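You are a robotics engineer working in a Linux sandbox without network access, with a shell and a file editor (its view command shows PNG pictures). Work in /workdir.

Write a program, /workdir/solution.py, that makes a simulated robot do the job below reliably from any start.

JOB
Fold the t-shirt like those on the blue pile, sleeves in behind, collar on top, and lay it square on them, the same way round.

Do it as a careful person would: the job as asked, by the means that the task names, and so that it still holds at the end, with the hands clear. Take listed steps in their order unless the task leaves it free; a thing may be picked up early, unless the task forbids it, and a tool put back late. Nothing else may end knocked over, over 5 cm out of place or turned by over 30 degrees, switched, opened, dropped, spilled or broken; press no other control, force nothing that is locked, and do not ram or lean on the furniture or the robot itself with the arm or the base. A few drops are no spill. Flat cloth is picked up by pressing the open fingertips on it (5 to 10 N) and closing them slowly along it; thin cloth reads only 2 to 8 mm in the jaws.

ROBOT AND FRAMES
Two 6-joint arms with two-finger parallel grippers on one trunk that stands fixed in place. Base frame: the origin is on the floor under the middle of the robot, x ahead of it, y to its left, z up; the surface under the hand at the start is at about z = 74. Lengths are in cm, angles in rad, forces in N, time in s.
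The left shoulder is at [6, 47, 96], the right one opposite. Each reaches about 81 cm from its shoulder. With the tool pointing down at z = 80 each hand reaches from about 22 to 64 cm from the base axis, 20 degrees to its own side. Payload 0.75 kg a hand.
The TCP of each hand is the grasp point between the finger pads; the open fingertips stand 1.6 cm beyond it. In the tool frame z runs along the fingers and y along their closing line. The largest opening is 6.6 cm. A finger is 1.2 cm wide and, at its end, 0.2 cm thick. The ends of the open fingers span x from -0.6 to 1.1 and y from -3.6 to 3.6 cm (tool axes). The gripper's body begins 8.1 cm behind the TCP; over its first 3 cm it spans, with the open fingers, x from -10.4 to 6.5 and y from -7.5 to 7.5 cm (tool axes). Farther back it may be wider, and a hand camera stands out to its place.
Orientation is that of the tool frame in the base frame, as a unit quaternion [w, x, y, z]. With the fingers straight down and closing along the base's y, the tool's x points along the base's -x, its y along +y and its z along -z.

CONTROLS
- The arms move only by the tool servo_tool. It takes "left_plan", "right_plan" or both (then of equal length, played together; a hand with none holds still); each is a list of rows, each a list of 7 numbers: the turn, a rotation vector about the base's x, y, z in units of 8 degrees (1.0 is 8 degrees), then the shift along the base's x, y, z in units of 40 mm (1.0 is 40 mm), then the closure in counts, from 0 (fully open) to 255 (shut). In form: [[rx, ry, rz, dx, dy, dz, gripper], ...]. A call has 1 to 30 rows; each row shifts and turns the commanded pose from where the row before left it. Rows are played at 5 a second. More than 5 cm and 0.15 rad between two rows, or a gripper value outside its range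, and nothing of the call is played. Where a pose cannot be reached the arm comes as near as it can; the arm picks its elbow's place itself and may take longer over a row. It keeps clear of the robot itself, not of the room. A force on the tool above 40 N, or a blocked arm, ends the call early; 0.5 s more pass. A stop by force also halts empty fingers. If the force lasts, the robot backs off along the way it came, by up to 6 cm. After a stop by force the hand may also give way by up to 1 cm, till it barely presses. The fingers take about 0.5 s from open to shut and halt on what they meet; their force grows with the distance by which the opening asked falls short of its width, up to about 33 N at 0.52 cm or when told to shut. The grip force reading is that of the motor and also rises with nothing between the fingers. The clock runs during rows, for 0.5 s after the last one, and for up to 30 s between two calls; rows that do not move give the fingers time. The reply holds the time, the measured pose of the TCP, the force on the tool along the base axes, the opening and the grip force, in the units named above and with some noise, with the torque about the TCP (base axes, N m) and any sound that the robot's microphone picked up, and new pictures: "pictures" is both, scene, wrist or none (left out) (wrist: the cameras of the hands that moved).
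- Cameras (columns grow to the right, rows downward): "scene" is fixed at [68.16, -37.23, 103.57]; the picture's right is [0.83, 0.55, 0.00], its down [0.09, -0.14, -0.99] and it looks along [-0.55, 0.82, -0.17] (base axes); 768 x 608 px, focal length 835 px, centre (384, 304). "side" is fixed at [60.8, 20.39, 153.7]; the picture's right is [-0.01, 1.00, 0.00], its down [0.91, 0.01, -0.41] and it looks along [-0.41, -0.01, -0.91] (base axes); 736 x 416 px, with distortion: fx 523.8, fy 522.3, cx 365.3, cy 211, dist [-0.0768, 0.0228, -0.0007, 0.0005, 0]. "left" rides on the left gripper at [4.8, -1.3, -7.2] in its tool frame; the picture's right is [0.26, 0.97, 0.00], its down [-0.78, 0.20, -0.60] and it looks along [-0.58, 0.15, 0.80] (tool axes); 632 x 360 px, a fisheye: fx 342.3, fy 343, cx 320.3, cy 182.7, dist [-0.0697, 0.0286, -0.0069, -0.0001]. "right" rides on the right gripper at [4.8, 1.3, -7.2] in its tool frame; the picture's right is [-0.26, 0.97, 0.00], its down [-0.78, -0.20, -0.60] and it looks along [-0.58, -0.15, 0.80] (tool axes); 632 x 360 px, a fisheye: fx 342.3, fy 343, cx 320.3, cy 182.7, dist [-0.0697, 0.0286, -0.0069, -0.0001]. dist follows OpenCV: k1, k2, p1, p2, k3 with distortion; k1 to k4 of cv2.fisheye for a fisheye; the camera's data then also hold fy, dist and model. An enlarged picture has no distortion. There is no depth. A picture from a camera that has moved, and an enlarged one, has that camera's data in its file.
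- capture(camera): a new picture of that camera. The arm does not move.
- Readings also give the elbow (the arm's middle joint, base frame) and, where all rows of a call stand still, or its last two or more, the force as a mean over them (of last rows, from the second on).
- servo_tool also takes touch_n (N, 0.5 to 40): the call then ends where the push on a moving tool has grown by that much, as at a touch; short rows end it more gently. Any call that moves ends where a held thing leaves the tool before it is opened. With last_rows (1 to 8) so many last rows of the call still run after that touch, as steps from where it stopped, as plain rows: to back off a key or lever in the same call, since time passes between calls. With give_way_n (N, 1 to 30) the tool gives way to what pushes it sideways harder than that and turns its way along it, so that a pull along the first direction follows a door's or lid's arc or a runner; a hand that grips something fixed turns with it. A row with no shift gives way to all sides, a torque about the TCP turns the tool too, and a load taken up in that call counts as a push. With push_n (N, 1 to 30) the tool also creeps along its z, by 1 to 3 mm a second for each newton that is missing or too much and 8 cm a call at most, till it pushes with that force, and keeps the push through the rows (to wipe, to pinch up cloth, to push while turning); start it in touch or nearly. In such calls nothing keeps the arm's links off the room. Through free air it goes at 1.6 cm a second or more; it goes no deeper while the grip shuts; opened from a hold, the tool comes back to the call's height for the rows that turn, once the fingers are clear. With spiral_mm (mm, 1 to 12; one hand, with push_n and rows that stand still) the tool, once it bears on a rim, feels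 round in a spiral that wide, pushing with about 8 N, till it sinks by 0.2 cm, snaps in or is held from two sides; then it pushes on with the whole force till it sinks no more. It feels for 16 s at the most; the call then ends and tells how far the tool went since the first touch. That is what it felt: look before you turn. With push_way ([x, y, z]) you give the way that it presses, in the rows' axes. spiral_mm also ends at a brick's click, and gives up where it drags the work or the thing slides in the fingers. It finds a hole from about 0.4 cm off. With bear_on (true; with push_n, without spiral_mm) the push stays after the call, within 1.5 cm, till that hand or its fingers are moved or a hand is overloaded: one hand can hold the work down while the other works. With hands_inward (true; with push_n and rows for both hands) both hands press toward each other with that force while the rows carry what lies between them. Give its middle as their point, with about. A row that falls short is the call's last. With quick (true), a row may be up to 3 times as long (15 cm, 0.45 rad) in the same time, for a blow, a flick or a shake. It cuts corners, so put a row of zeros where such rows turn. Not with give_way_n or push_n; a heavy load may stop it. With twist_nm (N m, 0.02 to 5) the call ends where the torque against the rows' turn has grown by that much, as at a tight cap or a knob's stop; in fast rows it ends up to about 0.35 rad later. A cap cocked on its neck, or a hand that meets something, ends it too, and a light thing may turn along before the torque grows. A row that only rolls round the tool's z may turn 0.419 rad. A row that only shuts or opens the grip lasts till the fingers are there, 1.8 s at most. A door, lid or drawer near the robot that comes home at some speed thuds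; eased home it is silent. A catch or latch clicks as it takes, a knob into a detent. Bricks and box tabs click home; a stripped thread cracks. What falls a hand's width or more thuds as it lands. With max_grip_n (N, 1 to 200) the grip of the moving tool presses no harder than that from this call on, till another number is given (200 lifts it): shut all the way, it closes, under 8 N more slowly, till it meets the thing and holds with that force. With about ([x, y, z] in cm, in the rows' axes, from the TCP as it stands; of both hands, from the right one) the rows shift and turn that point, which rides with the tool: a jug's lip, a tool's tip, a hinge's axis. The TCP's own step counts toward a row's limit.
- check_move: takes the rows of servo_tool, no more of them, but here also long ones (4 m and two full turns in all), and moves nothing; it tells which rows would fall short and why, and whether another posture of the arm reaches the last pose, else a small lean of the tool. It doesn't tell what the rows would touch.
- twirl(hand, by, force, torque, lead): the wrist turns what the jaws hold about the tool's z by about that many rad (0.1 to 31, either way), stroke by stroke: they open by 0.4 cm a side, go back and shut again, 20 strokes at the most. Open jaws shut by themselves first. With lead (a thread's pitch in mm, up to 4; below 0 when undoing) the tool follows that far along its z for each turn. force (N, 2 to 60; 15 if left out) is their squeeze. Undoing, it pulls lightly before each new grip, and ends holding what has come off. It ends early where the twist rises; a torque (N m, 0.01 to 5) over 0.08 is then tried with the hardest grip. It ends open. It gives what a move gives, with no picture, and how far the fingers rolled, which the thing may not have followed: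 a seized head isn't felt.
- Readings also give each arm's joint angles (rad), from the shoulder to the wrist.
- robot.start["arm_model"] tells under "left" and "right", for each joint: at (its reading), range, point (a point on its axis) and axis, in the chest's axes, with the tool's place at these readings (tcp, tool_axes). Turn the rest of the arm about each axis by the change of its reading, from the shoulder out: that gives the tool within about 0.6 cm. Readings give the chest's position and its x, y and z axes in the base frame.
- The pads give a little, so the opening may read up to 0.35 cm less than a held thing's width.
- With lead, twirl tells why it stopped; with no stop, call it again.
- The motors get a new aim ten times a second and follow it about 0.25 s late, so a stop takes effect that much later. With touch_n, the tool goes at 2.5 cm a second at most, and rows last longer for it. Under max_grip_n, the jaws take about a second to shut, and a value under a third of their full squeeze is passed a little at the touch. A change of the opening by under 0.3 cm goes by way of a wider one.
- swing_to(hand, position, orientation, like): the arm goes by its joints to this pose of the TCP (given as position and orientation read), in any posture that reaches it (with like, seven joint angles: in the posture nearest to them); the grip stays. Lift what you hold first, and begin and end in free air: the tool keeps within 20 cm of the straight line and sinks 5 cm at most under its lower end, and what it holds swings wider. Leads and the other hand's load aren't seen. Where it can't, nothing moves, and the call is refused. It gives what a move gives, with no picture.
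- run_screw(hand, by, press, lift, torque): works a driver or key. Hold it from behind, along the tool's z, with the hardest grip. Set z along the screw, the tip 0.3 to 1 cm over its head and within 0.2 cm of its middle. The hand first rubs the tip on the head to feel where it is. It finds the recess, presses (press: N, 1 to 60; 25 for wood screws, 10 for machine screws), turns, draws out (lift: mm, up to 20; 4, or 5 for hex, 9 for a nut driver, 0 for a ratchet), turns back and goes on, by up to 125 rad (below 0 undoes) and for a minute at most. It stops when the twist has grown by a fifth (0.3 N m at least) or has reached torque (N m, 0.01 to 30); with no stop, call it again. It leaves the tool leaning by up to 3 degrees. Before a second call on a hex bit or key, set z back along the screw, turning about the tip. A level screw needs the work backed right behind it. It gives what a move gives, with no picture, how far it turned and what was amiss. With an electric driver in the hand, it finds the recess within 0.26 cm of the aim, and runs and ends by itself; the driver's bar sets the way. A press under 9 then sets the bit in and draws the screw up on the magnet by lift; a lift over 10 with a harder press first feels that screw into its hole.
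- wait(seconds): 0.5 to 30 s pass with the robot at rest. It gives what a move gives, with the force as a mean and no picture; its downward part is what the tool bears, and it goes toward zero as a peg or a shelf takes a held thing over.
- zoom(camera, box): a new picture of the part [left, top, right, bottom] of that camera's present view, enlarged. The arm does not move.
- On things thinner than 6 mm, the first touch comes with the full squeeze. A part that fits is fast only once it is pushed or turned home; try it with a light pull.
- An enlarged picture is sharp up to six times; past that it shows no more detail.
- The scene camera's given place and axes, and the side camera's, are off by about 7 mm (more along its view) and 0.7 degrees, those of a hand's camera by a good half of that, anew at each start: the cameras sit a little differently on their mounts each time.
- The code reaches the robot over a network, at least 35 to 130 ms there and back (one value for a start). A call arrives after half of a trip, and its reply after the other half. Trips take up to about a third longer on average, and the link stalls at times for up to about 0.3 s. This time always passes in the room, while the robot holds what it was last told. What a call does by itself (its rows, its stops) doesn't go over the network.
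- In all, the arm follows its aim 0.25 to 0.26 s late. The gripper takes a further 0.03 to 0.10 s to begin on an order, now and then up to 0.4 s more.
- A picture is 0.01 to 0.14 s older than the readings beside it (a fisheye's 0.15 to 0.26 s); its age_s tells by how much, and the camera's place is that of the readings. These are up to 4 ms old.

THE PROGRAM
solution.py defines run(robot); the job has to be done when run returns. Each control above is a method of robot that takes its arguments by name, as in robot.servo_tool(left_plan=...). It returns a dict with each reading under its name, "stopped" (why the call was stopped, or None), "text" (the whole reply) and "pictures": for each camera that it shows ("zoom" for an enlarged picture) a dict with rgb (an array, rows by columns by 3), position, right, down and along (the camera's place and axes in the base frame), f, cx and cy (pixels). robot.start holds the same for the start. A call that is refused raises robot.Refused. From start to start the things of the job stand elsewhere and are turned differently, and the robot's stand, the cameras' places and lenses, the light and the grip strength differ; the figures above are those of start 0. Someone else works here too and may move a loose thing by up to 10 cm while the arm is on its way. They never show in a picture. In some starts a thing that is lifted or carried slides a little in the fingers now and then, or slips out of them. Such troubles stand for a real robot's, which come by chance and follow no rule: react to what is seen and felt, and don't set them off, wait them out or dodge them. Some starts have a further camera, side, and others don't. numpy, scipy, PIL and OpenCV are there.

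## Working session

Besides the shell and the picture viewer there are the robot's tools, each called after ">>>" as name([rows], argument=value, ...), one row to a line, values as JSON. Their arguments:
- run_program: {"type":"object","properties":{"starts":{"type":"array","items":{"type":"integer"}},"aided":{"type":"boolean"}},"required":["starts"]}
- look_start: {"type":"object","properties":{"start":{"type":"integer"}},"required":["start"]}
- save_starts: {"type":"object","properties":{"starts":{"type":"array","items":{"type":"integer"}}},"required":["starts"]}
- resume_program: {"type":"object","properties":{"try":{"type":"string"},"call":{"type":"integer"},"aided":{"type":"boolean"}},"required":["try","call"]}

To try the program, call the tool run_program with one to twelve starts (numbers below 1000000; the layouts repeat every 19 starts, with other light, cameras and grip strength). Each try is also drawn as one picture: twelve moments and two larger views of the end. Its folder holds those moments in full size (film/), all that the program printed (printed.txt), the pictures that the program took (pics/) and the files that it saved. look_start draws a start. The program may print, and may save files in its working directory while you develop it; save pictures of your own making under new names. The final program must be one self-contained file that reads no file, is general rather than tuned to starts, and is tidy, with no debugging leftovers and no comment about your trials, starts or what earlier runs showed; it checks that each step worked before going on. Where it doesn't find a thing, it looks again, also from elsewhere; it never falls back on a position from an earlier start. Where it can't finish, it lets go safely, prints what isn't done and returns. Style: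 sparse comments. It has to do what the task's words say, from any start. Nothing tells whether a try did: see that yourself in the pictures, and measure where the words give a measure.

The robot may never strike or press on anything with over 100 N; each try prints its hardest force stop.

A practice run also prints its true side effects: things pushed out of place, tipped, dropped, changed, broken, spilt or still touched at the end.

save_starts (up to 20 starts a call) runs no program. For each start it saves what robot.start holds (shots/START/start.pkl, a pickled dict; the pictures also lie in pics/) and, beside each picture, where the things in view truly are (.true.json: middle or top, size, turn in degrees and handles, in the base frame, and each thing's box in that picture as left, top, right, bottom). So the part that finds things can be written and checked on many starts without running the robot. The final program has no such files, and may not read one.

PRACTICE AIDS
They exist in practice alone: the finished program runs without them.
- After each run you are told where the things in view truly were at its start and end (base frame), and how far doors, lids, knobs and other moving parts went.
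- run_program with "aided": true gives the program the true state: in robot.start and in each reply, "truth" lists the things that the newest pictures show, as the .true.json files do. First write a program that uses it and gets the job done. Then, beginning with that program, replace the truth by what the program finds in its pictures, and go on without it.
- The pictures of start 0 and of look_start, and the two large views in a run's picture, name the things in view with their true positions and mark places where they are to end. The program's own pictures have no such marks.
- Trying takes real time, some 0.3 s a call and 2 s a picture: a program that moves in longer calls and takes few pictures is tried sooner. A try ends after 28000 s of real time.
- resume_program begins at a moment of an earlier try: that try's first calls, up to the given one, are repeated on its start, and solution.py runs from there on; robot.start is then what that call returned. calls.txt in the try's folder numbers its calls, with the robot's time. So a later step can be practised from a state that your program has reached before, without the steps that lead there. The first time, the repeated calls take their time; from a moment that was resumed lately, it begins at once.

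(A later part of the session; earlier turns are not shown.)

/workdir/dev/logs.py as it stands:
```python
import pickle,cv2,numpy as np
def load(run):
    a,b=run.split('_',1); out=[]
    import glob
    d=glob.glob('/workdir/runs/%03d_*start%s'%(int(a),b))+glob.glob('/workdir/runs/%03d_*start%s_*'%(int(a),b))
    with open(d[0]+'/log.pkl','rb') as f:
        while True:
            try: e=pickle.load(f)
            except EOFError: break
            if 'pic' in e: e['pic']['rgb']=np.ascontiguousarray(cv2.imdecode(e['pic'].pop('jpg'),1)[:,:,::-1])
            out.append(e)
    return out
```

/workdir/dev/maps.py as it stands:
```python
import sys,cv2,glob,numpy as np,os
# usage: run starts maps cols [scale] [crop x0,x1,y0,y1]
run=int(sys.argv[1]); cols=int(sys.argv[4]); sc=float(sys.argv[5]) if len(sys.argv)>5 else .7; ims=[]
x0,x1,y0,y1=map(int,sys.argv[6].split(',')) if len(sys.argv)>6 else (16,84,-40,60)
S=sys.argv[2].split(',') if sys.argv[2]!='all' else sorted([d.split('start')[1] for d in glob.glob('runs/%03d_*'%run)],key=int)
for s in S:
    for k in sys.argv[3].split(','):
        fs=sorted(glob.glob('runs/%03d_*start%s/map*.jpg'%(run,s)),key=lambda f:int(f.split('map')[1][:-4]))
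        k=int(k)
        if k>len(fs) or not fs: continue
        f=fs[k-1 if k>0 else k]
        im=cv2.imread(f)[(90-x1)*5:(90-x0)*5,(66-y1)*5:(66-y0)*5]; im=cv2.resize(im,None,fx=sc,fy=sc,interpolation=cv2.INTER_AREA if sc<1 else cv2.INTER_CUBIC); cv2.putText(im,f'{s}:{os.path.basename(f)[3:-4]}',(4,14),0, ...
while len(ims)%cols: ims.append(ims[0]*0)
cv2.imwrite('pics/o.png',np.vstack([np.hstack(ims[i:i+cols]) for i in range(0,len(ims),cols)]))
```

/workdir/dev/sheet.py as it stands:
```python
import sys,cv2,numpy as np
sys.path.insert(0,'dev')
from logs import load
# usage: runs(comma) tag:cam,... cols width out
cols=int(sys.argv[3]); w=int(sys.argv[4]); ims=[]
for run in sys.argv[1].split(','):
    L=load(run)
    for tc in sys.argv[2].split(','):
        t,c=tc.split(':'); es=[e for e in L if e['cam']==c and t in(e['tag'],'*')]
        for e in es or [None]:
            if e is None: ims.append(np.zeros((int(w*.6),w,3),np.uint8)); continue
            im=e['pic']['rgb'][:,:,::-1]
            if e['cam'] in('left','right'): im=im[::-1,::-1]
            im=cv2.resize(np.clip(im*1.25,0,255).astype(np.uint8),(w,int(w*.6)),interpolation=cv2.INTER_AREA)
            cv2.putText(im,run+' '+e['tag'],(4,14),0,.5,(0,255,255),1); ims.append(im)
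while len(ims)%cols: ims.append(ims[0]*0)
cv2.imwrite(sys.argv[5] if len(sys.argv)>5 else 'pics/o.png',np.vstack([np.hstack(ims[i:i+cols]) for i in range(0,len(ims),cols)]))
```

View /workdir/pics/o.png

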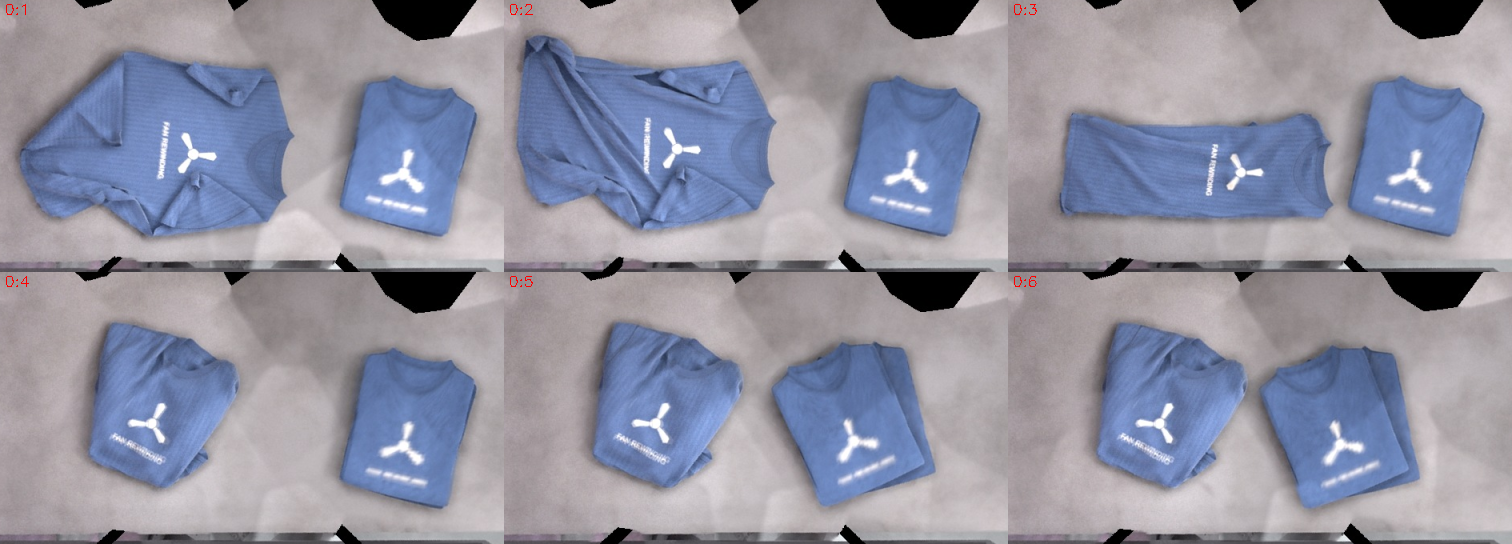

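View /workdir/start0/pics/000_side.png

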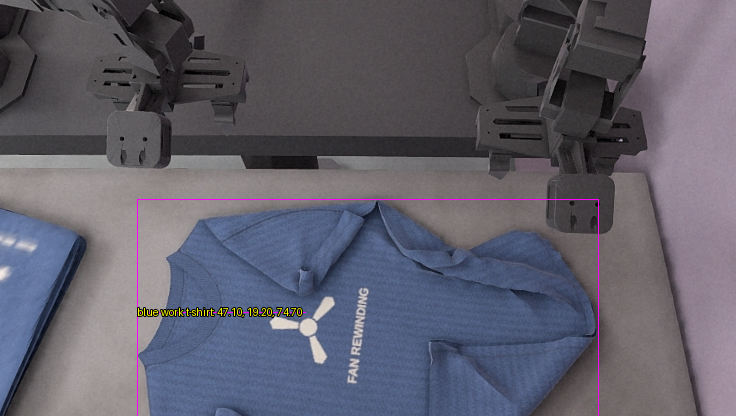

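```bash
cd /workdir; which gcc cc clang g++ tcc as ld; python dev/sheet.py 10_0 'fold_sides.carry:scene,fold_across.carry:scene,fold_across.lay.carry:scene,stack.carry:scene,fold_across.carry:side,fold_across.lay.carry:side' 4 480; grep -m1 'T centre' runs/010_start0/out.txt; cat shots/0/pics/*side.true.json | head -60
```

```text
    T centre=[47.1,19.2,74.7] corners=[[69.7,30.2,76.5],[30.1,48.2,74.3],[28.6,-6.8,75.3],[65.3,-8.3,74.6]] top_z=77.8 own_corners=[[48.1,29.9,76.7],[31.4,47.8,74.2],[40.4,10.3,77.1],[58.8,-0.5,76.2]] lies_open=0.67 neck=[42.9,-10.5,74.2]
{"time_s": 0.0, "things": [{"name": "blue work t-shirt", "centre": [47.1, 19.2, 74.7], "corners": [[69.7, 30.2, 76.5], [30.1, 48.2, 74.3], [28.6, -6.8, 75.3], [65.3, -8.3, 74.6]], "top_z": 77.8, "own_corners": [[48.1, 29.9, 76.7], [31.4, 47.8, 74.2], [40.4, 10.3, 77.1], [58.8, -0.5, 76.2]], "lies_open": 0.67, "neck": [42.9, -10.5, 74.2], "box": [137, 199, 598, 426]}]}which: no gcc in (/usr/local/sbin:/usr/local/bin:/usr/sbin:/usr/bin:/sbin:/bin)
which: no cc in (/usr/local/sbin:/usr/local/bin:/usr/sbin:/usr/bin:/sbin:/bin)
which: no clang in (/usr/local/sbin:/usr/local/bin:/usr/sbin:/usr/bin:/sbin:/bin)
which: no g++ in (/usr/local/sbin:/usr/local/bin:/usr/sbin:/usr/bin:/sbin:/bin)
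which: no tcc in (/usr/local/sbin:/usr/local/bin:/usr/sbin:/usr/bin:/sbin:/bin)
which: no as in (/usr/local/sbin:/usr/local/bin:/usr/sbin:/usr/bin:/sbin:/bin)
which: no ld in (/usr/local/sbin:/usr/local/bin:/usr/sbin:/usr/bin:/sbin:/bin)
```

View /workdir/pics/o.png

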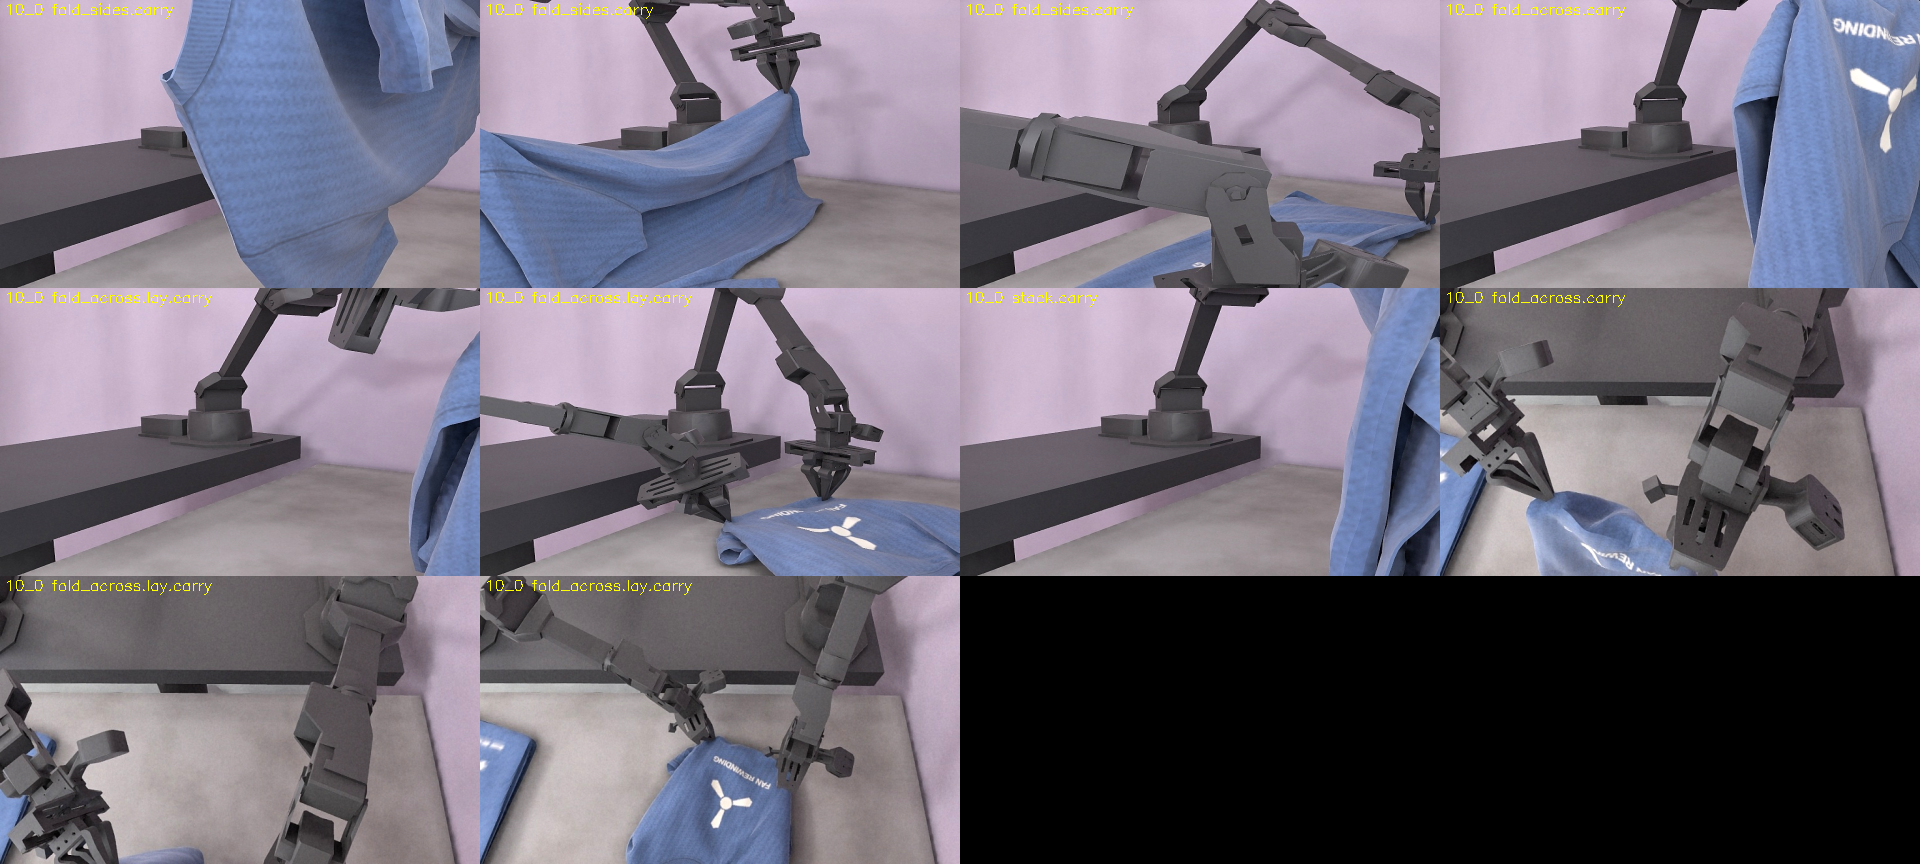

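```bash
cd /workdir; for d in runs/010_*; do echo "== $d $(head -1 $d/out.txt | cut -c1-90)"; grep -E "shut |open_corner t|carry |STOP|TROUBLE" $d/out.txt | sed -E 's/ err=\[[^]]*\]//; s/t=[0-9]+\/[0-9]+ //' | cut -c1-130 | head -12; done; sed -n 1,119p dev/e3.py
```

```text
== runs/010_start0 layout 0 {'unflop': 'hem', 'stretch': 2.5, 'xbite': 3.5} wall 539.0749454498291
31 open_corner.shut l p=[50.2 31.7  0.4] yaw=54 ln=1 F=[-3.  1.  7.] op=0.35
33 open_corner l p=[73.4 50.3  2.2] yaw=53 ln=22 F=[-12.  -0.   1.] op=0.35
37 open_corner l p=[73.6 50.3  2.2] yaw=53 ln=23 F=[ 1. -0.  0.] op=4.05
62 fold_sides.pinch.shut l p=[62.8 52.7  0.2] yaw=-90 ln=1 F=[-8. -2.  8.] op=0.32
62 fold_sides.pinch.shut r p=[60.8 -0.7  0.7] yaw=59 ln=44 F=[5. 3. 7.] op=0.27
65 fold_sides.carry l p=[54.7 41.  51.7] yaw=-86 ln=37 F=[ 4. -0.  2.] op=0.3
65 fold_sides.carry r p=[ 54.8 -14.4  50.7] yaw=62 ln=51 F=[5. 4. 3.] op=0.27
68 fold_sides.carry l p=[27.8 41.1 25.8] yaw=-85 ln=12 F=[ 4. -0.  1.] op=0.3
68 fold_sides.carry r p=[ 27.6 -15.   25. ] yaw=62 ln=10 F=[3. 5. 1.] op=0.27
71 fold_sides.carry l p=[54.7 41.   1.3] yaw=-84 ln=1 F=[-6.  0.  1.] op=0.3
71 fold_sides.carry r p=[ 54.8 -14.9   1.2] yaw=62 ln=1 F=[-10.  -6.   4.] op=0.27
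100 fold_across.pinch.shut l p=[49.8 15.7  0.5] yaw=2 ln=1 F=[-3.  3. 12.] op=0.59
== runs/010_start1 layout 1 {'unflop': 'hem', 'wipe': 1, 'x_in': 4} wall 572.7079031467438
31 open_corner.shut l p=[53.2 25.6  0.5] yaw=60 ln=3 F=[-6.  3.  4.] op=0.31
33 open_corner l p=[73.  47.8  2.5] yaw=60 ln=21 F=[-11.   0.   2.] op=0.31
37 open_corner l p=[73.4 47.9  2.6] yaw=60 ln=22 F=[-8.  0.  1.] op=4.03
   TROUBLE fold_sides.on_cloth.level._t ('a place that is needed lies out of reach',)
== runs/010_start12 layout 12 {'unflop': 'edge', 'wipe': 1, 'stretch': 2.5, 'x_in': 4, 't_in': 4} wall 538.419
29 open_corner.shut l p=[50.9 27.1  0.5] yaw=-2 ln=1 F=[-3.  0.  4.] op=0.7
31 open_corner l p=[73.1 43.1  2.9] yaw=-2 ln=23 F=[-1. -1.  5.] op=0.64
35 open_corner l p=[72.9 43.6  2.7] yaw=-2 ln=22 F=[-8.  1.  3.] op=4.0
   TROUBLE fold_sides.on_cloth.level._t ('a place that is needed lies out of reach',)
== runs/010_start13 layout 13 {'unflop': 'edge', 't_deep': 2.8, 'tbite': 4.5} wall 570.4427199363708
29 open_corner.shut l p=[45.2 28.9  0.4] yaw=13 ln=1 F=[-2.  1. 11.] op=0.65
31 open_corner l p=[61.6 49.8  1.8] yaw=13 ln=2 F=[-9. -1.  2.] op=0.34
35 open_corner l p=[61.8 49.7  1.7] yaw=13 ln=2 F=[-5. -0.  1.] op=4.05
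61 fold_sides.pinch.shut l p=[60.  49.1  0.5] yaw=-89 ln=0 F=[-5. -0. 12.] op=0.61
61 fold_sides.pinch.shut r p=[62.1 -7.9  0.1] yaw=64 ln=30 F=[ 5.  4. 10.] op=0.44
64 fold_sides.carry l p=[55.1 39.6 50.5] yaw=-92 ln=32 F=[ 1. -0. -1.] op=0.17
64 fold_sides.carry r p=[ 54.7 -17.9  51.2] yaw=61 ln=46 F=[-1.  0. -3.] op=0.38
67 fold_sides.carry l p=[27.4 40.1 25.1] yaw=-92 ln=11 F=[ 2. -1.  2.] op=0.17
67 fold_sides.carry r p=[ 27.7 -18.9  24.9] yaw=64 ln=12 F=[3. 4. 0.] op=0.38
70 fold_sides.carry l p=[54.4 39.9  0.9] yaw=-92 ln=1 F=[-5.  0.  1.] op=0.17
70 fold_sides.carry r p=[ 54.6 -18.2   1.1] yaw=64 ln=4 F=[-7. -4.  2.] op=0.4
   TROUBLE fold_across.on_cloth.level._t ('a place that is needed lies out of reach',)
== runs/010_start16 layout 16 {'unflop': 'hem', 'ryaw': 0} wall 572.3320150375366
29 open_corner.shut l p=[47.1 26.7  0.4] yaw=58 ln=3 F=[-6.  3.  4.] op=0.42
31 open_corner l p=[66.3 49.2  1.9] yaw=59 ln=4 F=[-12.  -0.   2.] op=0.42
35 open_corner l p=[66.5 49.3  1.4] yaw=59 ln=5 F=[ 7. -0.  1.] op=4.03
   TROUBLE garment.__init__._t ('the print of a shirt is not to be seen',)
== runs/010_start17 layout 17 {'unflop': 'hem', 'low': -1, 't_deep': 2.8, 'tbite': 4.5} wall 572.9151105880737
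29 open_corner.shut l p=[51.9 26.   0.4] yaw=45 ln=1 F=[-4.  2.  5.] op=0.59
31 open_corner l p=[76.4 42.9  2.1] yaw=45 ln=33 F=[-7. -0.  3.] op=0.56
35 open_corner l p=[76.6 42.7  2.1] yaw=45 ln=34 F=[-7. -0.  4.] op=4.03
   TROUBLE garment.__init__._t ('the print of a shirt is not to be seen',)
== runs/010_start18 layout 18 {} wall 536.3537430763245
29 open_corner.shut l p=[49.5 29.2  0.5] yaw=59 ln=2 F=[-2. -0.  6.] op=0.33
31 open_corner l p=[67.7 51.   2. ] yaw=59 ln=7 F=[-10.  -0.   1.] op=0.33
35 open_corner l p=[68.  51.2  2.2] yaw=59 ln=7 F=[-9. -1.  1.] op=4.02
   TROUBLE fold_sides.on_cloth.level._t ('a place that is needed lies out of reach',)
== runs/010_start2 layout 2 {'unflop': 'direct', 'ryaw': 0, 'low': -1} wall 539.4019637107849
31 open_corner.shut l p=[45.8 33.3  0.4] yaw=17 ln=1 F=[-5.  1. 11.] op=0.66
33 open_corner l p=[55.8 45.1 17.2] yaw=105 ln=1 F=[-5. -0. -1.] op=0.27
42 fold_sides.pinch.shut r p=[ 63.  -10.3   0.9] yaw=13 ln=33 F=[-2.  0.  8.] op=0.78
44 fold_sides.carry l p=[55.9 45.6 15.9] yaw=103 ln=1 F=[-6. -1. -1.] op=0.27
44 fold_sides.carry r p=[ 60.7 -11.7   4.4] yaw=12 ln=24 F=[1. 1. 0.] op=0.0
   STOP stopped in row 4 (right hand): the held thing left the tool; the commanded pose is now the measured one []
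   TROUBLE fold_sides.carry._t ('a move was cut short: stopped in row 4 (right hand): the held thing left the tool; the commanded 
== runs/010_start3 layout 3 {'unflop': 'arc', 'wipe': 1, 'low': -4} wall 538.8915121555328
29 open_corner.shut l p=[52.4 24.6  0.5] yaw=63 ln=1 F=[-2.  1.  3.] op=0.72
31 open_corner l p=[69.9 47.9  2.3] yaw=63 ln=13 F=[-11.  -1.   4.] op=0.38
35 open_corner l p=[69.9 47.9  1.7] yaw=62 ln=14 F=[11. -1.  3.] op=3.95
   TROUBLE fold_sides.on_cloth.level._t ('a place that is needed lies out of reach',)
== runs/010_start5 layout 5 {'unflop': 'arc', 'wipe': 1, 'bite': 3, 'sh_in': 2.3, 'hem_in': 2} wall 571.89193
33 open_corner.shut l p=[51.2 22.4  0.6] yaw=52 ln=4 F=[-2.  0.  4.] op=0.34
35 open_corner l p=[73.2 41.8  2.6] yaw=51 ln=25 F=[-11.   0.   2.] op=0.34
39 open_corner l p=[73.4 41.8  2.7] yaw=52 ln=25 F=[-7.  0.  2.] op=3.95
   TROUBLE fold_sides.on_cloth.level._t ('a place that is needed lies out of reach',)
== runs/010_start7 layout 7 {'unflop': 'direct'} wall 570.6425957679749
31 open_corner.shut l p=[49.7 30.9  0.6] yaw=4 ln=3 F=[-5.  1.  3.] op=0.28
33 open_corner l p=[62.1 40.1 17.2] yaw=91 ln=4 F=[-11.   1.  -2.] op=0.28
40 fold_sides.pinch.shut r p=[ 56.1 -15.4   0.1] yaw=82 ln=1 F=[ 8.  6. 10.] op=0.25
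42 fold_sides.carry l p=[54.7 39.7 51.1] yaw=95 ln=36 F=[ 1. -0. -2.] op=0.28
42 fold_sides.carry r p=[ 54.5 -18.   50.5] yaw=88 ln=46 F=[ 3.  2. -0.] op=0.25
45 fold_sides.carry l p=[27.5 39.9 25.2] yaw=98 ln=11 F=[ 4. -1.  1.] op=0.28
45 fold_sides.carry r p=[ 27.3 -18.7  24.8] yaw=89 ln=9 F=[3. 4. 1.] op=0.25
48 fold_sides.carry l p=[54.4 39.6  1.4] yaw=99 ln=3 F=[-5.  1.  4.] op=0.28
48 fold_sides.carry r p=[ 54.2 -18.8   0.9] yaw=88 ln=3 F=[-8. -5.  1.] op=0.25
77 fold_across.pinch.shut l p=[47.4 12.6  0.7] yaw=-0 ln=3 F=[-5.  4.  8.] op=0.36
77 fold_across.pinch.shut r p=[33.3 13.1  0.6] yaw=24 ln=32 F=[2. 8. 9.] op=0.42
83 fold_across.pinch.shut l p=[47.6 12.4  0.7] yaw=-0 ln=4 F=[ 0. -1.  6.] op=2.35
== runs/010_start8 layout 8 {'unflop': 'edge', 'bite': 3, 'sh_in': 2.3, 'hem_in': 2, 'rtwist': 0} wall 537.86
29 open_corner.shut l p=[50.  27.7  0.4] yaw=14 ln=2 F=[-2.  1.  8.] op=0.85
31 open_corner l p=[67.4 47.9  2.2] yaw=14 ln=8 F=[-4. -1.  3.] op=0.7
35 open_corner l p=[67.5 48.1  2.2] yaw=14 ln=8 F=[-2. -0.  3.] op=4.0
   TROUBLE fold_sides.on_cloth.level._t ('a place that is needed lies out of reach',)
def view(h,target,dist,roll,tilt):
    sg=1 if h=='left' else -1; az=deg(target-SH[h])
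    for _ in range(3):
        q=pose(0j,0,az+roll,tilt*E(az),6.6); R=turn(q)
        cam=np.array([target.real,target.imag,TZ])-dist*R.apply([-.58,.15*sg,.8])
        q[:3]=cam-R.apply([4.8,-1.3*sg,-8.8]); w=q[:3]-21.6*R.apply([0,0,1]); az=deg(complex(w[0],w[1])-SH[h])
    return q
def tour(h,o,r,n,rng):
    out=[]
    for roll in np.linspace(-155,155,n):
        for _ in range(400):
            q=view(h,o+r*complex(rng.uniform(-6,6),rng.uniform(22,38) if h=='left' else rng.uniform(6,20)),rng.uniform(26,55),roll,rng.uniform(-10,55))
            R=turn(q); al=R.apply([-.58,0,.8])
            if reaches(h,q) and al[2]<-.6 and q[2]>92 and q[0]<62 and (18<q[1]<42 if h=='left' else q[1]<-8): break
        else: q=HOME[h]
        out.append(q)
    return out
HOME={'left':pose(30+33j,38,-15,0,6.6),'right':pose(30-28j,38,15,0,6.6)}
def press(g,tag,goals,depth=.7):
    g.move(tag,step=2,hold=1,**goals)
    for _ in range(3):
        z={h:g.read(h)[2] for h in goals}
        todo={h:shift(g.q[h],0,z[h]-depth-g.q[h][2]) for h in goals}
        if all(abs(todo[h][2]-g.q[h][2])<.25 for h in goals): break
        g.move(tag,**todo)
def edge_pinch(g,tag,spec,op=4.5,out=1.6,base=0):
    Q={};res={}
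    for h,(edge,inw,yaw) in spec.items():
        c=edge+inw*(op/2-out); way=E(yaw); way*=np.sign((way.conjugate()*(c-SH[h])).real)
        far=max((c,c+inw*op/2),key=lambda k:abs(k-SH[h]))
        q=auto(h,far,base-.8,yaw,op,way); Q[h]=shift(q,c-far,.2+.9*np.sin(np.radians(np.hypot(*q[4:6])))); res[h]=c+inw*op/2
    g.move(tag+'.go',quick=True,step=6,**{h:[shift(q,-3*unit(res[h]-SH[h]),12),shift(q,0,4)] for h,q in Q.items()})
    press(g,tag+'.down',Q)
    g.snap(tag+'.down',*spec)
    g.move(tag+'.close',least=[5],hold=1,**{h:shift(g.q[h],spec[h][1]*op/2,0,0) for h in spec})
    g.snap(tag+'.close',*spec)
    return res
def release(g,tag,outw):
    g.move(tag,least=[3,2,2],**{h:[shift(g.q[h],w*1.,0,3),shift(g.q[h],w*2.5,2,3.5),shift(g.q[h],w*3-4*unit(complex(*g.q[h][:2])-SH[h]),9,4)] for h,w in outw.items()})
    g.move('home',quick=True,step=7,**HOME)
    g.snap(tag,'left','right','side','scene')
def run(robot):
    g=Rig(robot)
    o,r=shirt_frame(robot.start['truth']); a=deg(r); k=int(np.argmin(abs(NECKS-o)))
    W=lambda c:o+r*c
    air,mode={1:(1,'drag'),2:(0,'drag'),18:(1,'drag'),8:(0,'part'),13:(1,'part'),16:(0,'part'),5:(1,'part'),6:(0,'hang'),15:(1,'hang'),3:(0,'corner'),7:(1,'corner'),17:(0,'push')}[k]
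    rng=np.random.default_rng(k)
    for i,(l,q) in enumerate(zip(tour('left',o,r,11,rng),tour('right',o,r,11,rng)[::-1])):
        g.move('tour',quick=True,step=7,hold=2,left=l,right=q); g.snap('tour%d'%i,'left','right')
    g.move('home',quick=True,step=7,hold=2,**HOME); g.snap('home','left','right','side')
    pc=complex(*g.pile['centre'][:2]); pr=E(g.pile['yaw']+90)
    if mode=='push':
        c=pc+pr*(-19j)
        g.move('go',right=[pose(c,12,0,0,5)+[0,0,0,90,0,0,0],pose(c,1,90,0,5)],hold=2)
        g.move('push',step=1,right=shift(g.q['right'],8j*pr),touch_n=12); g.snap('push','right','side')
        g.move('back',right=[shift(g.q['right'],-3j),shift(g.q['right'],-3j,15),HOME['right']]); g.snap('push2','right','side')
        return
    if air:
        q=pose(W(1.8+43j),1.0,a+50,0,4)
        g.move('go',quick=True,step=6,left=[shift(q,0,12),shift(q,0,5)]); g.move('down',step=2,hold=1,left=q)
    else:
        q=pose(W(3.2+44j),0,a-40,0,4)
        g.move('go',quick=True,step=6,left=[shift(q,0,12),shift(q,0,5)]); press(g,'down',dict(left=q),.5)
    g.snap('u.down','left')
    g.move('close',least=[4],hold=1,left=shift(g.q['left'],.3,0,0)); g.snap('u.close','left')
    e=W(21+64.5j) if air else W(19.7+63.5j)
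    g.move('unflop',step=4,left=[pose(W(5+47j),9,q[3],0,0),auto('left',W(12+55j),12,q[3],0),auto('left',e-r*(2+2j),7,q[3],0),auto('left',e,2.5,q[3],0)])
    release(g,'unflop',dict(left=r*E(50)))
    hc=complex(*g.T['own_corners'][0][:2]); hm=W(-3+65j)+complex(*g.T['neck'][:2])-o
    o=complex(*g.T['neck'][:2])
    p=edge_pinch(g,'s',dict(left=(hm+unit(hc-hm)*17,-1j*r,a),right=(W(14+1.6j),1j*r,a)))
    L=abs(p['left']-p['right'])+1.5; yr=-17
    def path(tag,pts,**kw):
        g.move(tag,left=[auto('left',complex(x,yr+L),z,0,0,1,lo) for x,z,lo in pts],right=[auto('right',complex(x,yr),z,0,0,E(20),lo) for x,z,lo in pts],**kw)
    path('lift',[(p['right'].real-4,12,20),(54,35,30),(50,50,40)]); g.snap('lift','scene','side')
    path('near',[(39,39,25),(28,28.5,10)],step=4); g.snap('near','scene')
    path('far',[(42,14,10),(51,5,15),(57,2,20)],step=3.5); g.snap('far','scene','side')
    release(g,'strip',dict(left=1j,right=-1j))
    C=np.array(g.T['corners'])[:,:2]@[1,1j]; n=complex(*g.T['neck'][:2]); C=C[np.argsort(C.real)]; yc=n.imag+35
    near,far=[np.interp(yc,np.sort(c.imag),c.real[np.argsort(c.imag)]) for c in (C[:2],C[2:])]
    say('edges',near,far,yc)
    near=np.clip(near,26,32); far=np.clip(far,55,59)
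    p=edge_pinch(g,'x',dict(left=(complex(far,yc),-1,-90),right=(complex(near,yc),1,-90)),op=5,out=2)
    L=abs(p['left']-p['right'])+1.5
    def bar(tag,pts,**kw):
        g.move(tag,left=[auto('left',c,z,d,0) for c,d,z in pts],right=[auto('right',c+E(d-90)*L,z,d,0) for c,d,z in pts],**kw)
    bar('lift',[(p['left']-3j,-90,12),(52+12j,-55,30),(46+10j,-15,42)]); g.snap('hang','scene','side')
    if mode=='part':
        e=31-21.5j; d=28
        bar('out',[(54+2j,10,43),(e+35*E(d),d,41)]); g.snap('out','scene','side')
        bar('lay',[(e+24*E(d),d,28),(e+12*E(d),d,16),(e+4*E(d),d,8),(e,d,6)],step=3.5)
    else:
        e=28+10j; d=0
        bar('out',[(e+35,0,37)]); g.snap('out','scene','side')
        bar('lay',[(e+24,d,24),(e+12,d,12),(e+4,d,4.5),(e,d,2.5)],step=3.5)
    g.snap('lay','scene','side')
    release(g,'pack',dict(left=E(d+90),right=E(d-90)))
    C=np.array(g.T['corners'])[:,:2]@[1,1j]; m=C.mean()
    A,B,Cc,D=[C[np.argmax(((C-m)/E(d+t)).real)] for t in(135,-135,-45,45)]
    up=lambda c,z,yaw:auto('right',c,z,yaw,0)
    if mode in('drag','part'):
        f=.5 if mode=='drag' else .62
        p=edge_pinch(g,'t',dict(right=(B+(Cc-B)*f,E(d+90),d)),op=5,out=2,base=4 if mode=='part' else 0)['right']
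        t=pc+pr*complex(-18+34*f,-11.3)
        g.move('drag',step=3,right=[up(p+(t-p)*.25,7,d),up(p+(t-p)*.6,7,d)]); g.snap('mid','side','scene')
        g.move('drag',step=3,right=[up(t,6,deg(pr))])
        release(g,'end',dict(right=-1j))
    elif mode=='corner':
        p=edge_pinch(g,'t',dict(right=(B,E(45),-45)),op=6,out=1.5)['right']
        t=pc+pr*(-15.5-11.3j)
        g.move('drag',step=3,right=[up(p,15,-45),up(p+10-15j,35,-45),up(t+30*E(37),34,-45)]); g.snap('mid','side','scene','left')
        g.move('drag',step=3,right=[up(t+8*E(37),12,-45),up(t,6,-45)])
        release(g,'end',dict(right=-E(45)))
    else:
        p=edge_pinch(g,'t',dict(right=((A+B)/2,1,90)),op=6,out=1.5)['right']
        t=pc+pr*(-14)
        g.move('carry',step=4,right=[up(p+12,20,90),up(p+22-15j,40,90),up(t+31*pr,38,90)]); g.snap('mid','side','scene','left')
        g.move('carry',step=3,right=[up(t+14*pr,18,90),up(t+4*pr,8,90),up(t,6,90)])
        release(g,'end',dict(right=-1))
```

```bash
cd /workdir; mkdir -p old; cp src/e_job.py old/e_job_A.py; cp src/c_shape.py old/c_shape_A.py; cp src/d_hands.py old/d_hands_A.py; cat dev/fake.py dev/dry.py; python - <<'E'
import json,glob,numpy as np,pickle
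for s in range(19):
    T={}
    for f in glob.glob(f'shots/{s}/pics/*.true.json'):
        for t in json.load(open(f))['things']:
            T[t['name']+str(t['centre'][2]>76)]=t
    print(s,[(k[:12],t.get('neck') or t['centre'],t.get('yaw')) for k,t in T.items() if 'shirt' in k])
E
```

```text
import pickle,json,numpy as np,sys,os,time
sys.path.insert(0,'/workdir/dev')
from logs import load
from scipy.spatial.transform import Rotation as Rot
class Fake:
    class Refused(Exception): pass
    def __init__(s,run):
        k=int(run.split('_')[1])%19; s.L=load(run)
        s.start=pickle.load(open(f'/workdir/shots/{k}/start.pkl','rb'))
        s.start['truth']=json.load(open(f'/workdir/shots/{k}/pics/000_side.true.json'))['things']
        s.o=dict(s.start); del s.o['pictures']
    def servo_tool(s,**kw):
        o=dict(s.o)
        for h in('left','right'):
            for r in kw.get(h+'_plan',[]):
                k=3 if kw.get('quick') else 1
                assert np.linalg.norm(r[:3])*8<8.59*k and np.linalg.norm(r[3:6])*4<=5*k and 0<=r[6]<=255
                o[h+'_position']=list(np.array(o[h+'_position'])+np.array(r[3:6])*4)
                q=o[h+'_orientation']; q=(Rot.from_rotvec(np.array(r[:3])*8,degrees=True)*Rot.from_quat(list(q[1:])+[q[0]])).as_quat(); o[h+'_orientation']=[q[3],*q[:3]]
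                o[h+'_opening']=max(.33,6.6*(1-r[6]/255)); n=len(kw[h+'_plan'])
            o[h+'_contact_force']=[0,0,max(0,75.8-o[h+'_position'][2])*12]
        o['clock']+=n*.2+.6; s.o=o; return o
    def capture(s,camera):
        if camera not in('left','right'): raise s.Refused()
        es=[e for e in s.L if e['cam']==camera and np.linalg.norm(np.subtract(e['read'][camera+'_position'],s.o[camera+'_position']))<3.5]
        if not es: raise s.Refused()
        e=([e for e in es if 'used' not in e] or es[-1:])[0]; e['used']=1
        return dict(s.o,pictures={camera:e['pic']})
if __name__=='__main__':
    sys.path.insert(0,'/workdir'); os.makedirs('/tmp/f',exist_ok=True); os.chdir('/tmp/f'); os.system('rm -f /tmp/f/*')
    import solution
    for k in sys.argv[1:]:
        t=time.time(); f=Fake(k); solution.run(f); print(k,f.o['clock'],time.time()-t)


# dry run: every move is flown 6 cm too high, and the folded shapes are made up
V['pics']=0
_lean=Arm.leaning
_m2=Rig.move
def lifted(self,paths,**kw):
    if 'stroke' in where() and V.get('realpush'): return _m2(self,paths,**kw)
    P={h:np.array(np.atleast_2d(p)) for h,p in paths.items()}
    for p in P.values(): p[:,2]=np.maximum(p[:,2],81)
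    return _m2(self,P,**kw)
Rig.move=lifted
Hands.plies=lambda s,h:8
def _press(self,poses,force): self.approach(poses,3.5)
Hands.press=_press
def fake(o,up,L,W):
    g=Garment.__new__(Garment); g.origin=g.emblem=o; g.up=up; c=(GRID.cells-o)/up; g.cells=GRID.cells[(abs(c.real)<L/2)&(abs(c.imag)<W/2)]; return g.squared()
def work(self):
    self.eye.learn()
    shirt = self.eye.garment()
    self.pile = self.eye.garment(self.rig.arm["right"].foot + 40, 0.7, 2.5).squared()
    held = self.open_corner(shirt)
    if held is None: self.eye.visit(Eye.SURVEY[-1:],HANDS)
    self.fold_sides(shirt, held)
    self.eye.visit(Eye.SURVEY[::3],HANDS)
    self.fold_across(fake(43.5+1j*(33+max(-24, self.pile.cells.imag.max() + 4)),-1j,66,28))
    self.eye.visit(Eye.SURVEY[::3],HANDS)
    self.stroke(self.pile,self.DOCK,self.DOCK_UP)
    self.eye.visit(Eye.SURVEY[::3],HANDS)
    pile=fake(self.DOCK,self.DOCK_UP,36,28)
    self.stack(fake(self.PARK+16*self.PARK_UP,self.PARK_UP,36,28),pile)
    self.eye.visit(Eye.SURVEY[::3],HANDS)
    self.stroke(pile,self.pile.origin,self.pile.up)
    say('END')
Job.work=work
0 [('blue work t-', [42.9, -10.5, 74.2], None)]
1 [('blue work t-', [51.7, -16.8, 74.2], None)]
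2 [('blue work t-', [48.6, -15.9, 74.2], None), ('folded blue ', [50.6, -40.5, 76.9], -81.0), ('folded blue ', [51.0, -40.3, 74.9], -83.0)]
3 [('blue work t-', [54.6, -17.9, 74.2], None)]
4 [('blue work t-', [40.9, -12.9, 74.2], None)]
5 [('blue work t-', [43.3, -18.3, 74.2], None), ('folded blue ', [44.9, -42.0, 76.9], -105.0), ('folded blue ', [44.9, -42.3, 74.9], -107.0)]
6 [('blue work t-', [49.1, -20.0, 74.2], None)]
7 [('blue work t-', [41.0, -17.5, 74.2], None)]
8 [('blue work t-', [50.3, -17.4, 74.2], None)]
9 [('blue work t-', [42.7, -13.8, 74.2], None)]
10 [('blue work t-', [43.9, -19.3, 74.2], None)]
11 [('blue work t-', [42.2, -16.3, 74.2], None)]
12 [('blue work t-', [41.3, -16.0, 74.2], None)]
13 [('blue work t-', [46.6, -16.3, 74.2], None)]
14 [('blue work t-', [45.0, -15.8, 74.2], None)]
15 [('blue work t-', [50.6, -16.9, 74.2], None)]
16 [('blue work t-', [48.5, -16.4, 74.2], None)]
17 [('blue work t-', [41.5, -15.0, 74.2], None), ('folded blue ', [43.5, -45.7, 76.9], -77.0)]
18 [('blue work t-', [48.5, -14.0, 74.2], None)]
```

```bash
cd /workdir; for d in runs/010_*; do echo "$d $(grep -m1 'box' $d/out.txt) $(grep -m1 P1 $d/out.txt)"; done; grep -h "robot's body" -r runs/009_*/out.txt runs/009_*/printed.txt runs/008_*/out.txt | cut -c1-400 | head; grep -B3 -h "robot's body" runs/009_*/out.txt | cut -c1-200 | head -20; python dev/maps.py 10 18,7 1 2 2.0 16,80,-30,58
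```

```text
runs/010_start0    box  (45.3-42j) ang -13.2  35.7 x 27.2 skew -1.4 emblem (-5.2-0j)     P1 centre=[46.0,-41.9,76.9] yaw=-103.0 tilt=0
runs/010_start1    box  (51.6-41.9j) ang -10.6  35.8 x 27.3 skew -1.3 emblem (-5.1-0.1j)     P1 centre=[52.5,-41.9,76.9] yaw=-101.0 tilt=0
runs/010_start12    box  (46.6-46.8j) ang -2.0  35.7 x 27.2 skew -0.4 emblem (-5.6+0.2j)     P1 centre=[47.0,-46.3,76.9] yaw=-91.0 tilt=0
runs/010_start13    box  (44.7-43.5j) ang -1.6  35.7 x 27.2 skew -1.2 emblem (-5.4-0.1j)     P1 centre=[45.2,-43.3,76.9] yaw=-91.0 tilt=0
runs/010_start16    box  (50.8-43.7j) ang 2.6  35.5 x 27.1 skew -0.7 emblem (-5.2-0j)     P1 centre=[51.6,-43.5,76.9] yaw=-86.0 tilt=0
runs/010_start17    box  (43.2-46j) ang 12.6  35.4 x 27.0 skew -0.9 emblem (-5.5+0j)     P1 centre=[43.5,-45.7,76.9] yaw=-77.0 tilt=0
runs/010_start18    box  (43.2-40.7j) ang 1.7  35.3 x 26.9 skew -1.2 emblem (-5.4-0.1j)     P1 centre=[43.3,-40.7,76.9] yaw=-88.0 tilt=0
runs/010_start2    box  (50.1-40.7j) ang 8.2  35.3 x 27.0 skew -0.0 emblem (-5.3+0.1j)     P1 centre=[50.6,-40.5,76.9] yaw=-81.0 tilt=0
runs/010_start3    box  (41.9-44j) ang -8.1  35.5 x 27.0 skew -1.8 emblem (-5.4-0.1j)     P1 centre=[42.6,-43.8,76.9] yaw=-98.0 tilt=0
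runs/010_start5    box  (44.2-42.3j) ang -14.7  35.6 x 27.0 skew -1.5 emblem (-5.2+0j)     P1 centre=[44.9,-42.0,76.9] yaw=-105.0 tilt=0
runs/010_start7    box  (48.5-45.6j) ang -12.6  35.4 x 27.0 skew -0.1 emblem (-5.4+0.1j)     P1 centre=[49.0,-45.6,76.9] yaw=-102.0 tilt=0
runs/010_start8    box  (43.7-43.1j) ang -15.0  35.6 x 27.2 skew -1.2 emblem (-5.3-0j)     P1 centre=[44.1,-43.0,76.9] yaw=-104.0 tilt=0
   STOP None ["right hand out of reach, approached as far as the arm can: row 3 (row 3: the arm would meet the robot's body; short by 0.4 cm and 0.0 rad)"]
   STOP None ["right hand out of reach, approached as far as the arm can: row 1 (row 1: the arm would meet the robot's body; short by 1.2 cm and 0.017 rad)"]
110 slide.stroke.approach.lifted t=119/258 r p=[ 22.4 -39.6  25.1] yaw=4 ln=5 err=[ 0.1 -0.   1. ] F=[3. 2. 1.] op=6.59
111 slide.stroke.approach.lifted t=121/261 r p=[ 21.8 -39.6   5.3] yaw=4 ln=1 err=[-0.2 -0.1  1.3] F=[1. 0. 2.] op=6.59
112 slide.stroke.settle.lifted t=122/262 r p=[ 22.1 -39.4   1.3] yaw=4 ln=1 err=[ 0.  -0.   0.1] F=[1. 1. 4.] op=6.59
   STOP None ["right hand out of reach, approached as far as the arm can: row 3 (row 3: the arm would meet the robot's body; short by 0.4 cm and 0.0 rad)"]
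113 slide.stroke.lifted t=123/262 r p=[ 22.1 -39.5   1.3] yaw=4 ln=1 err=[ 0.  -0.   0.1] F=[1. 1. 3.] op=6.59
   STOP None ["right hand out of reach, approached as far as the arm can: row 1 (row 1: the arm would meet the robot's body; short by 1.2 cm and 0.017 rad)"]
```

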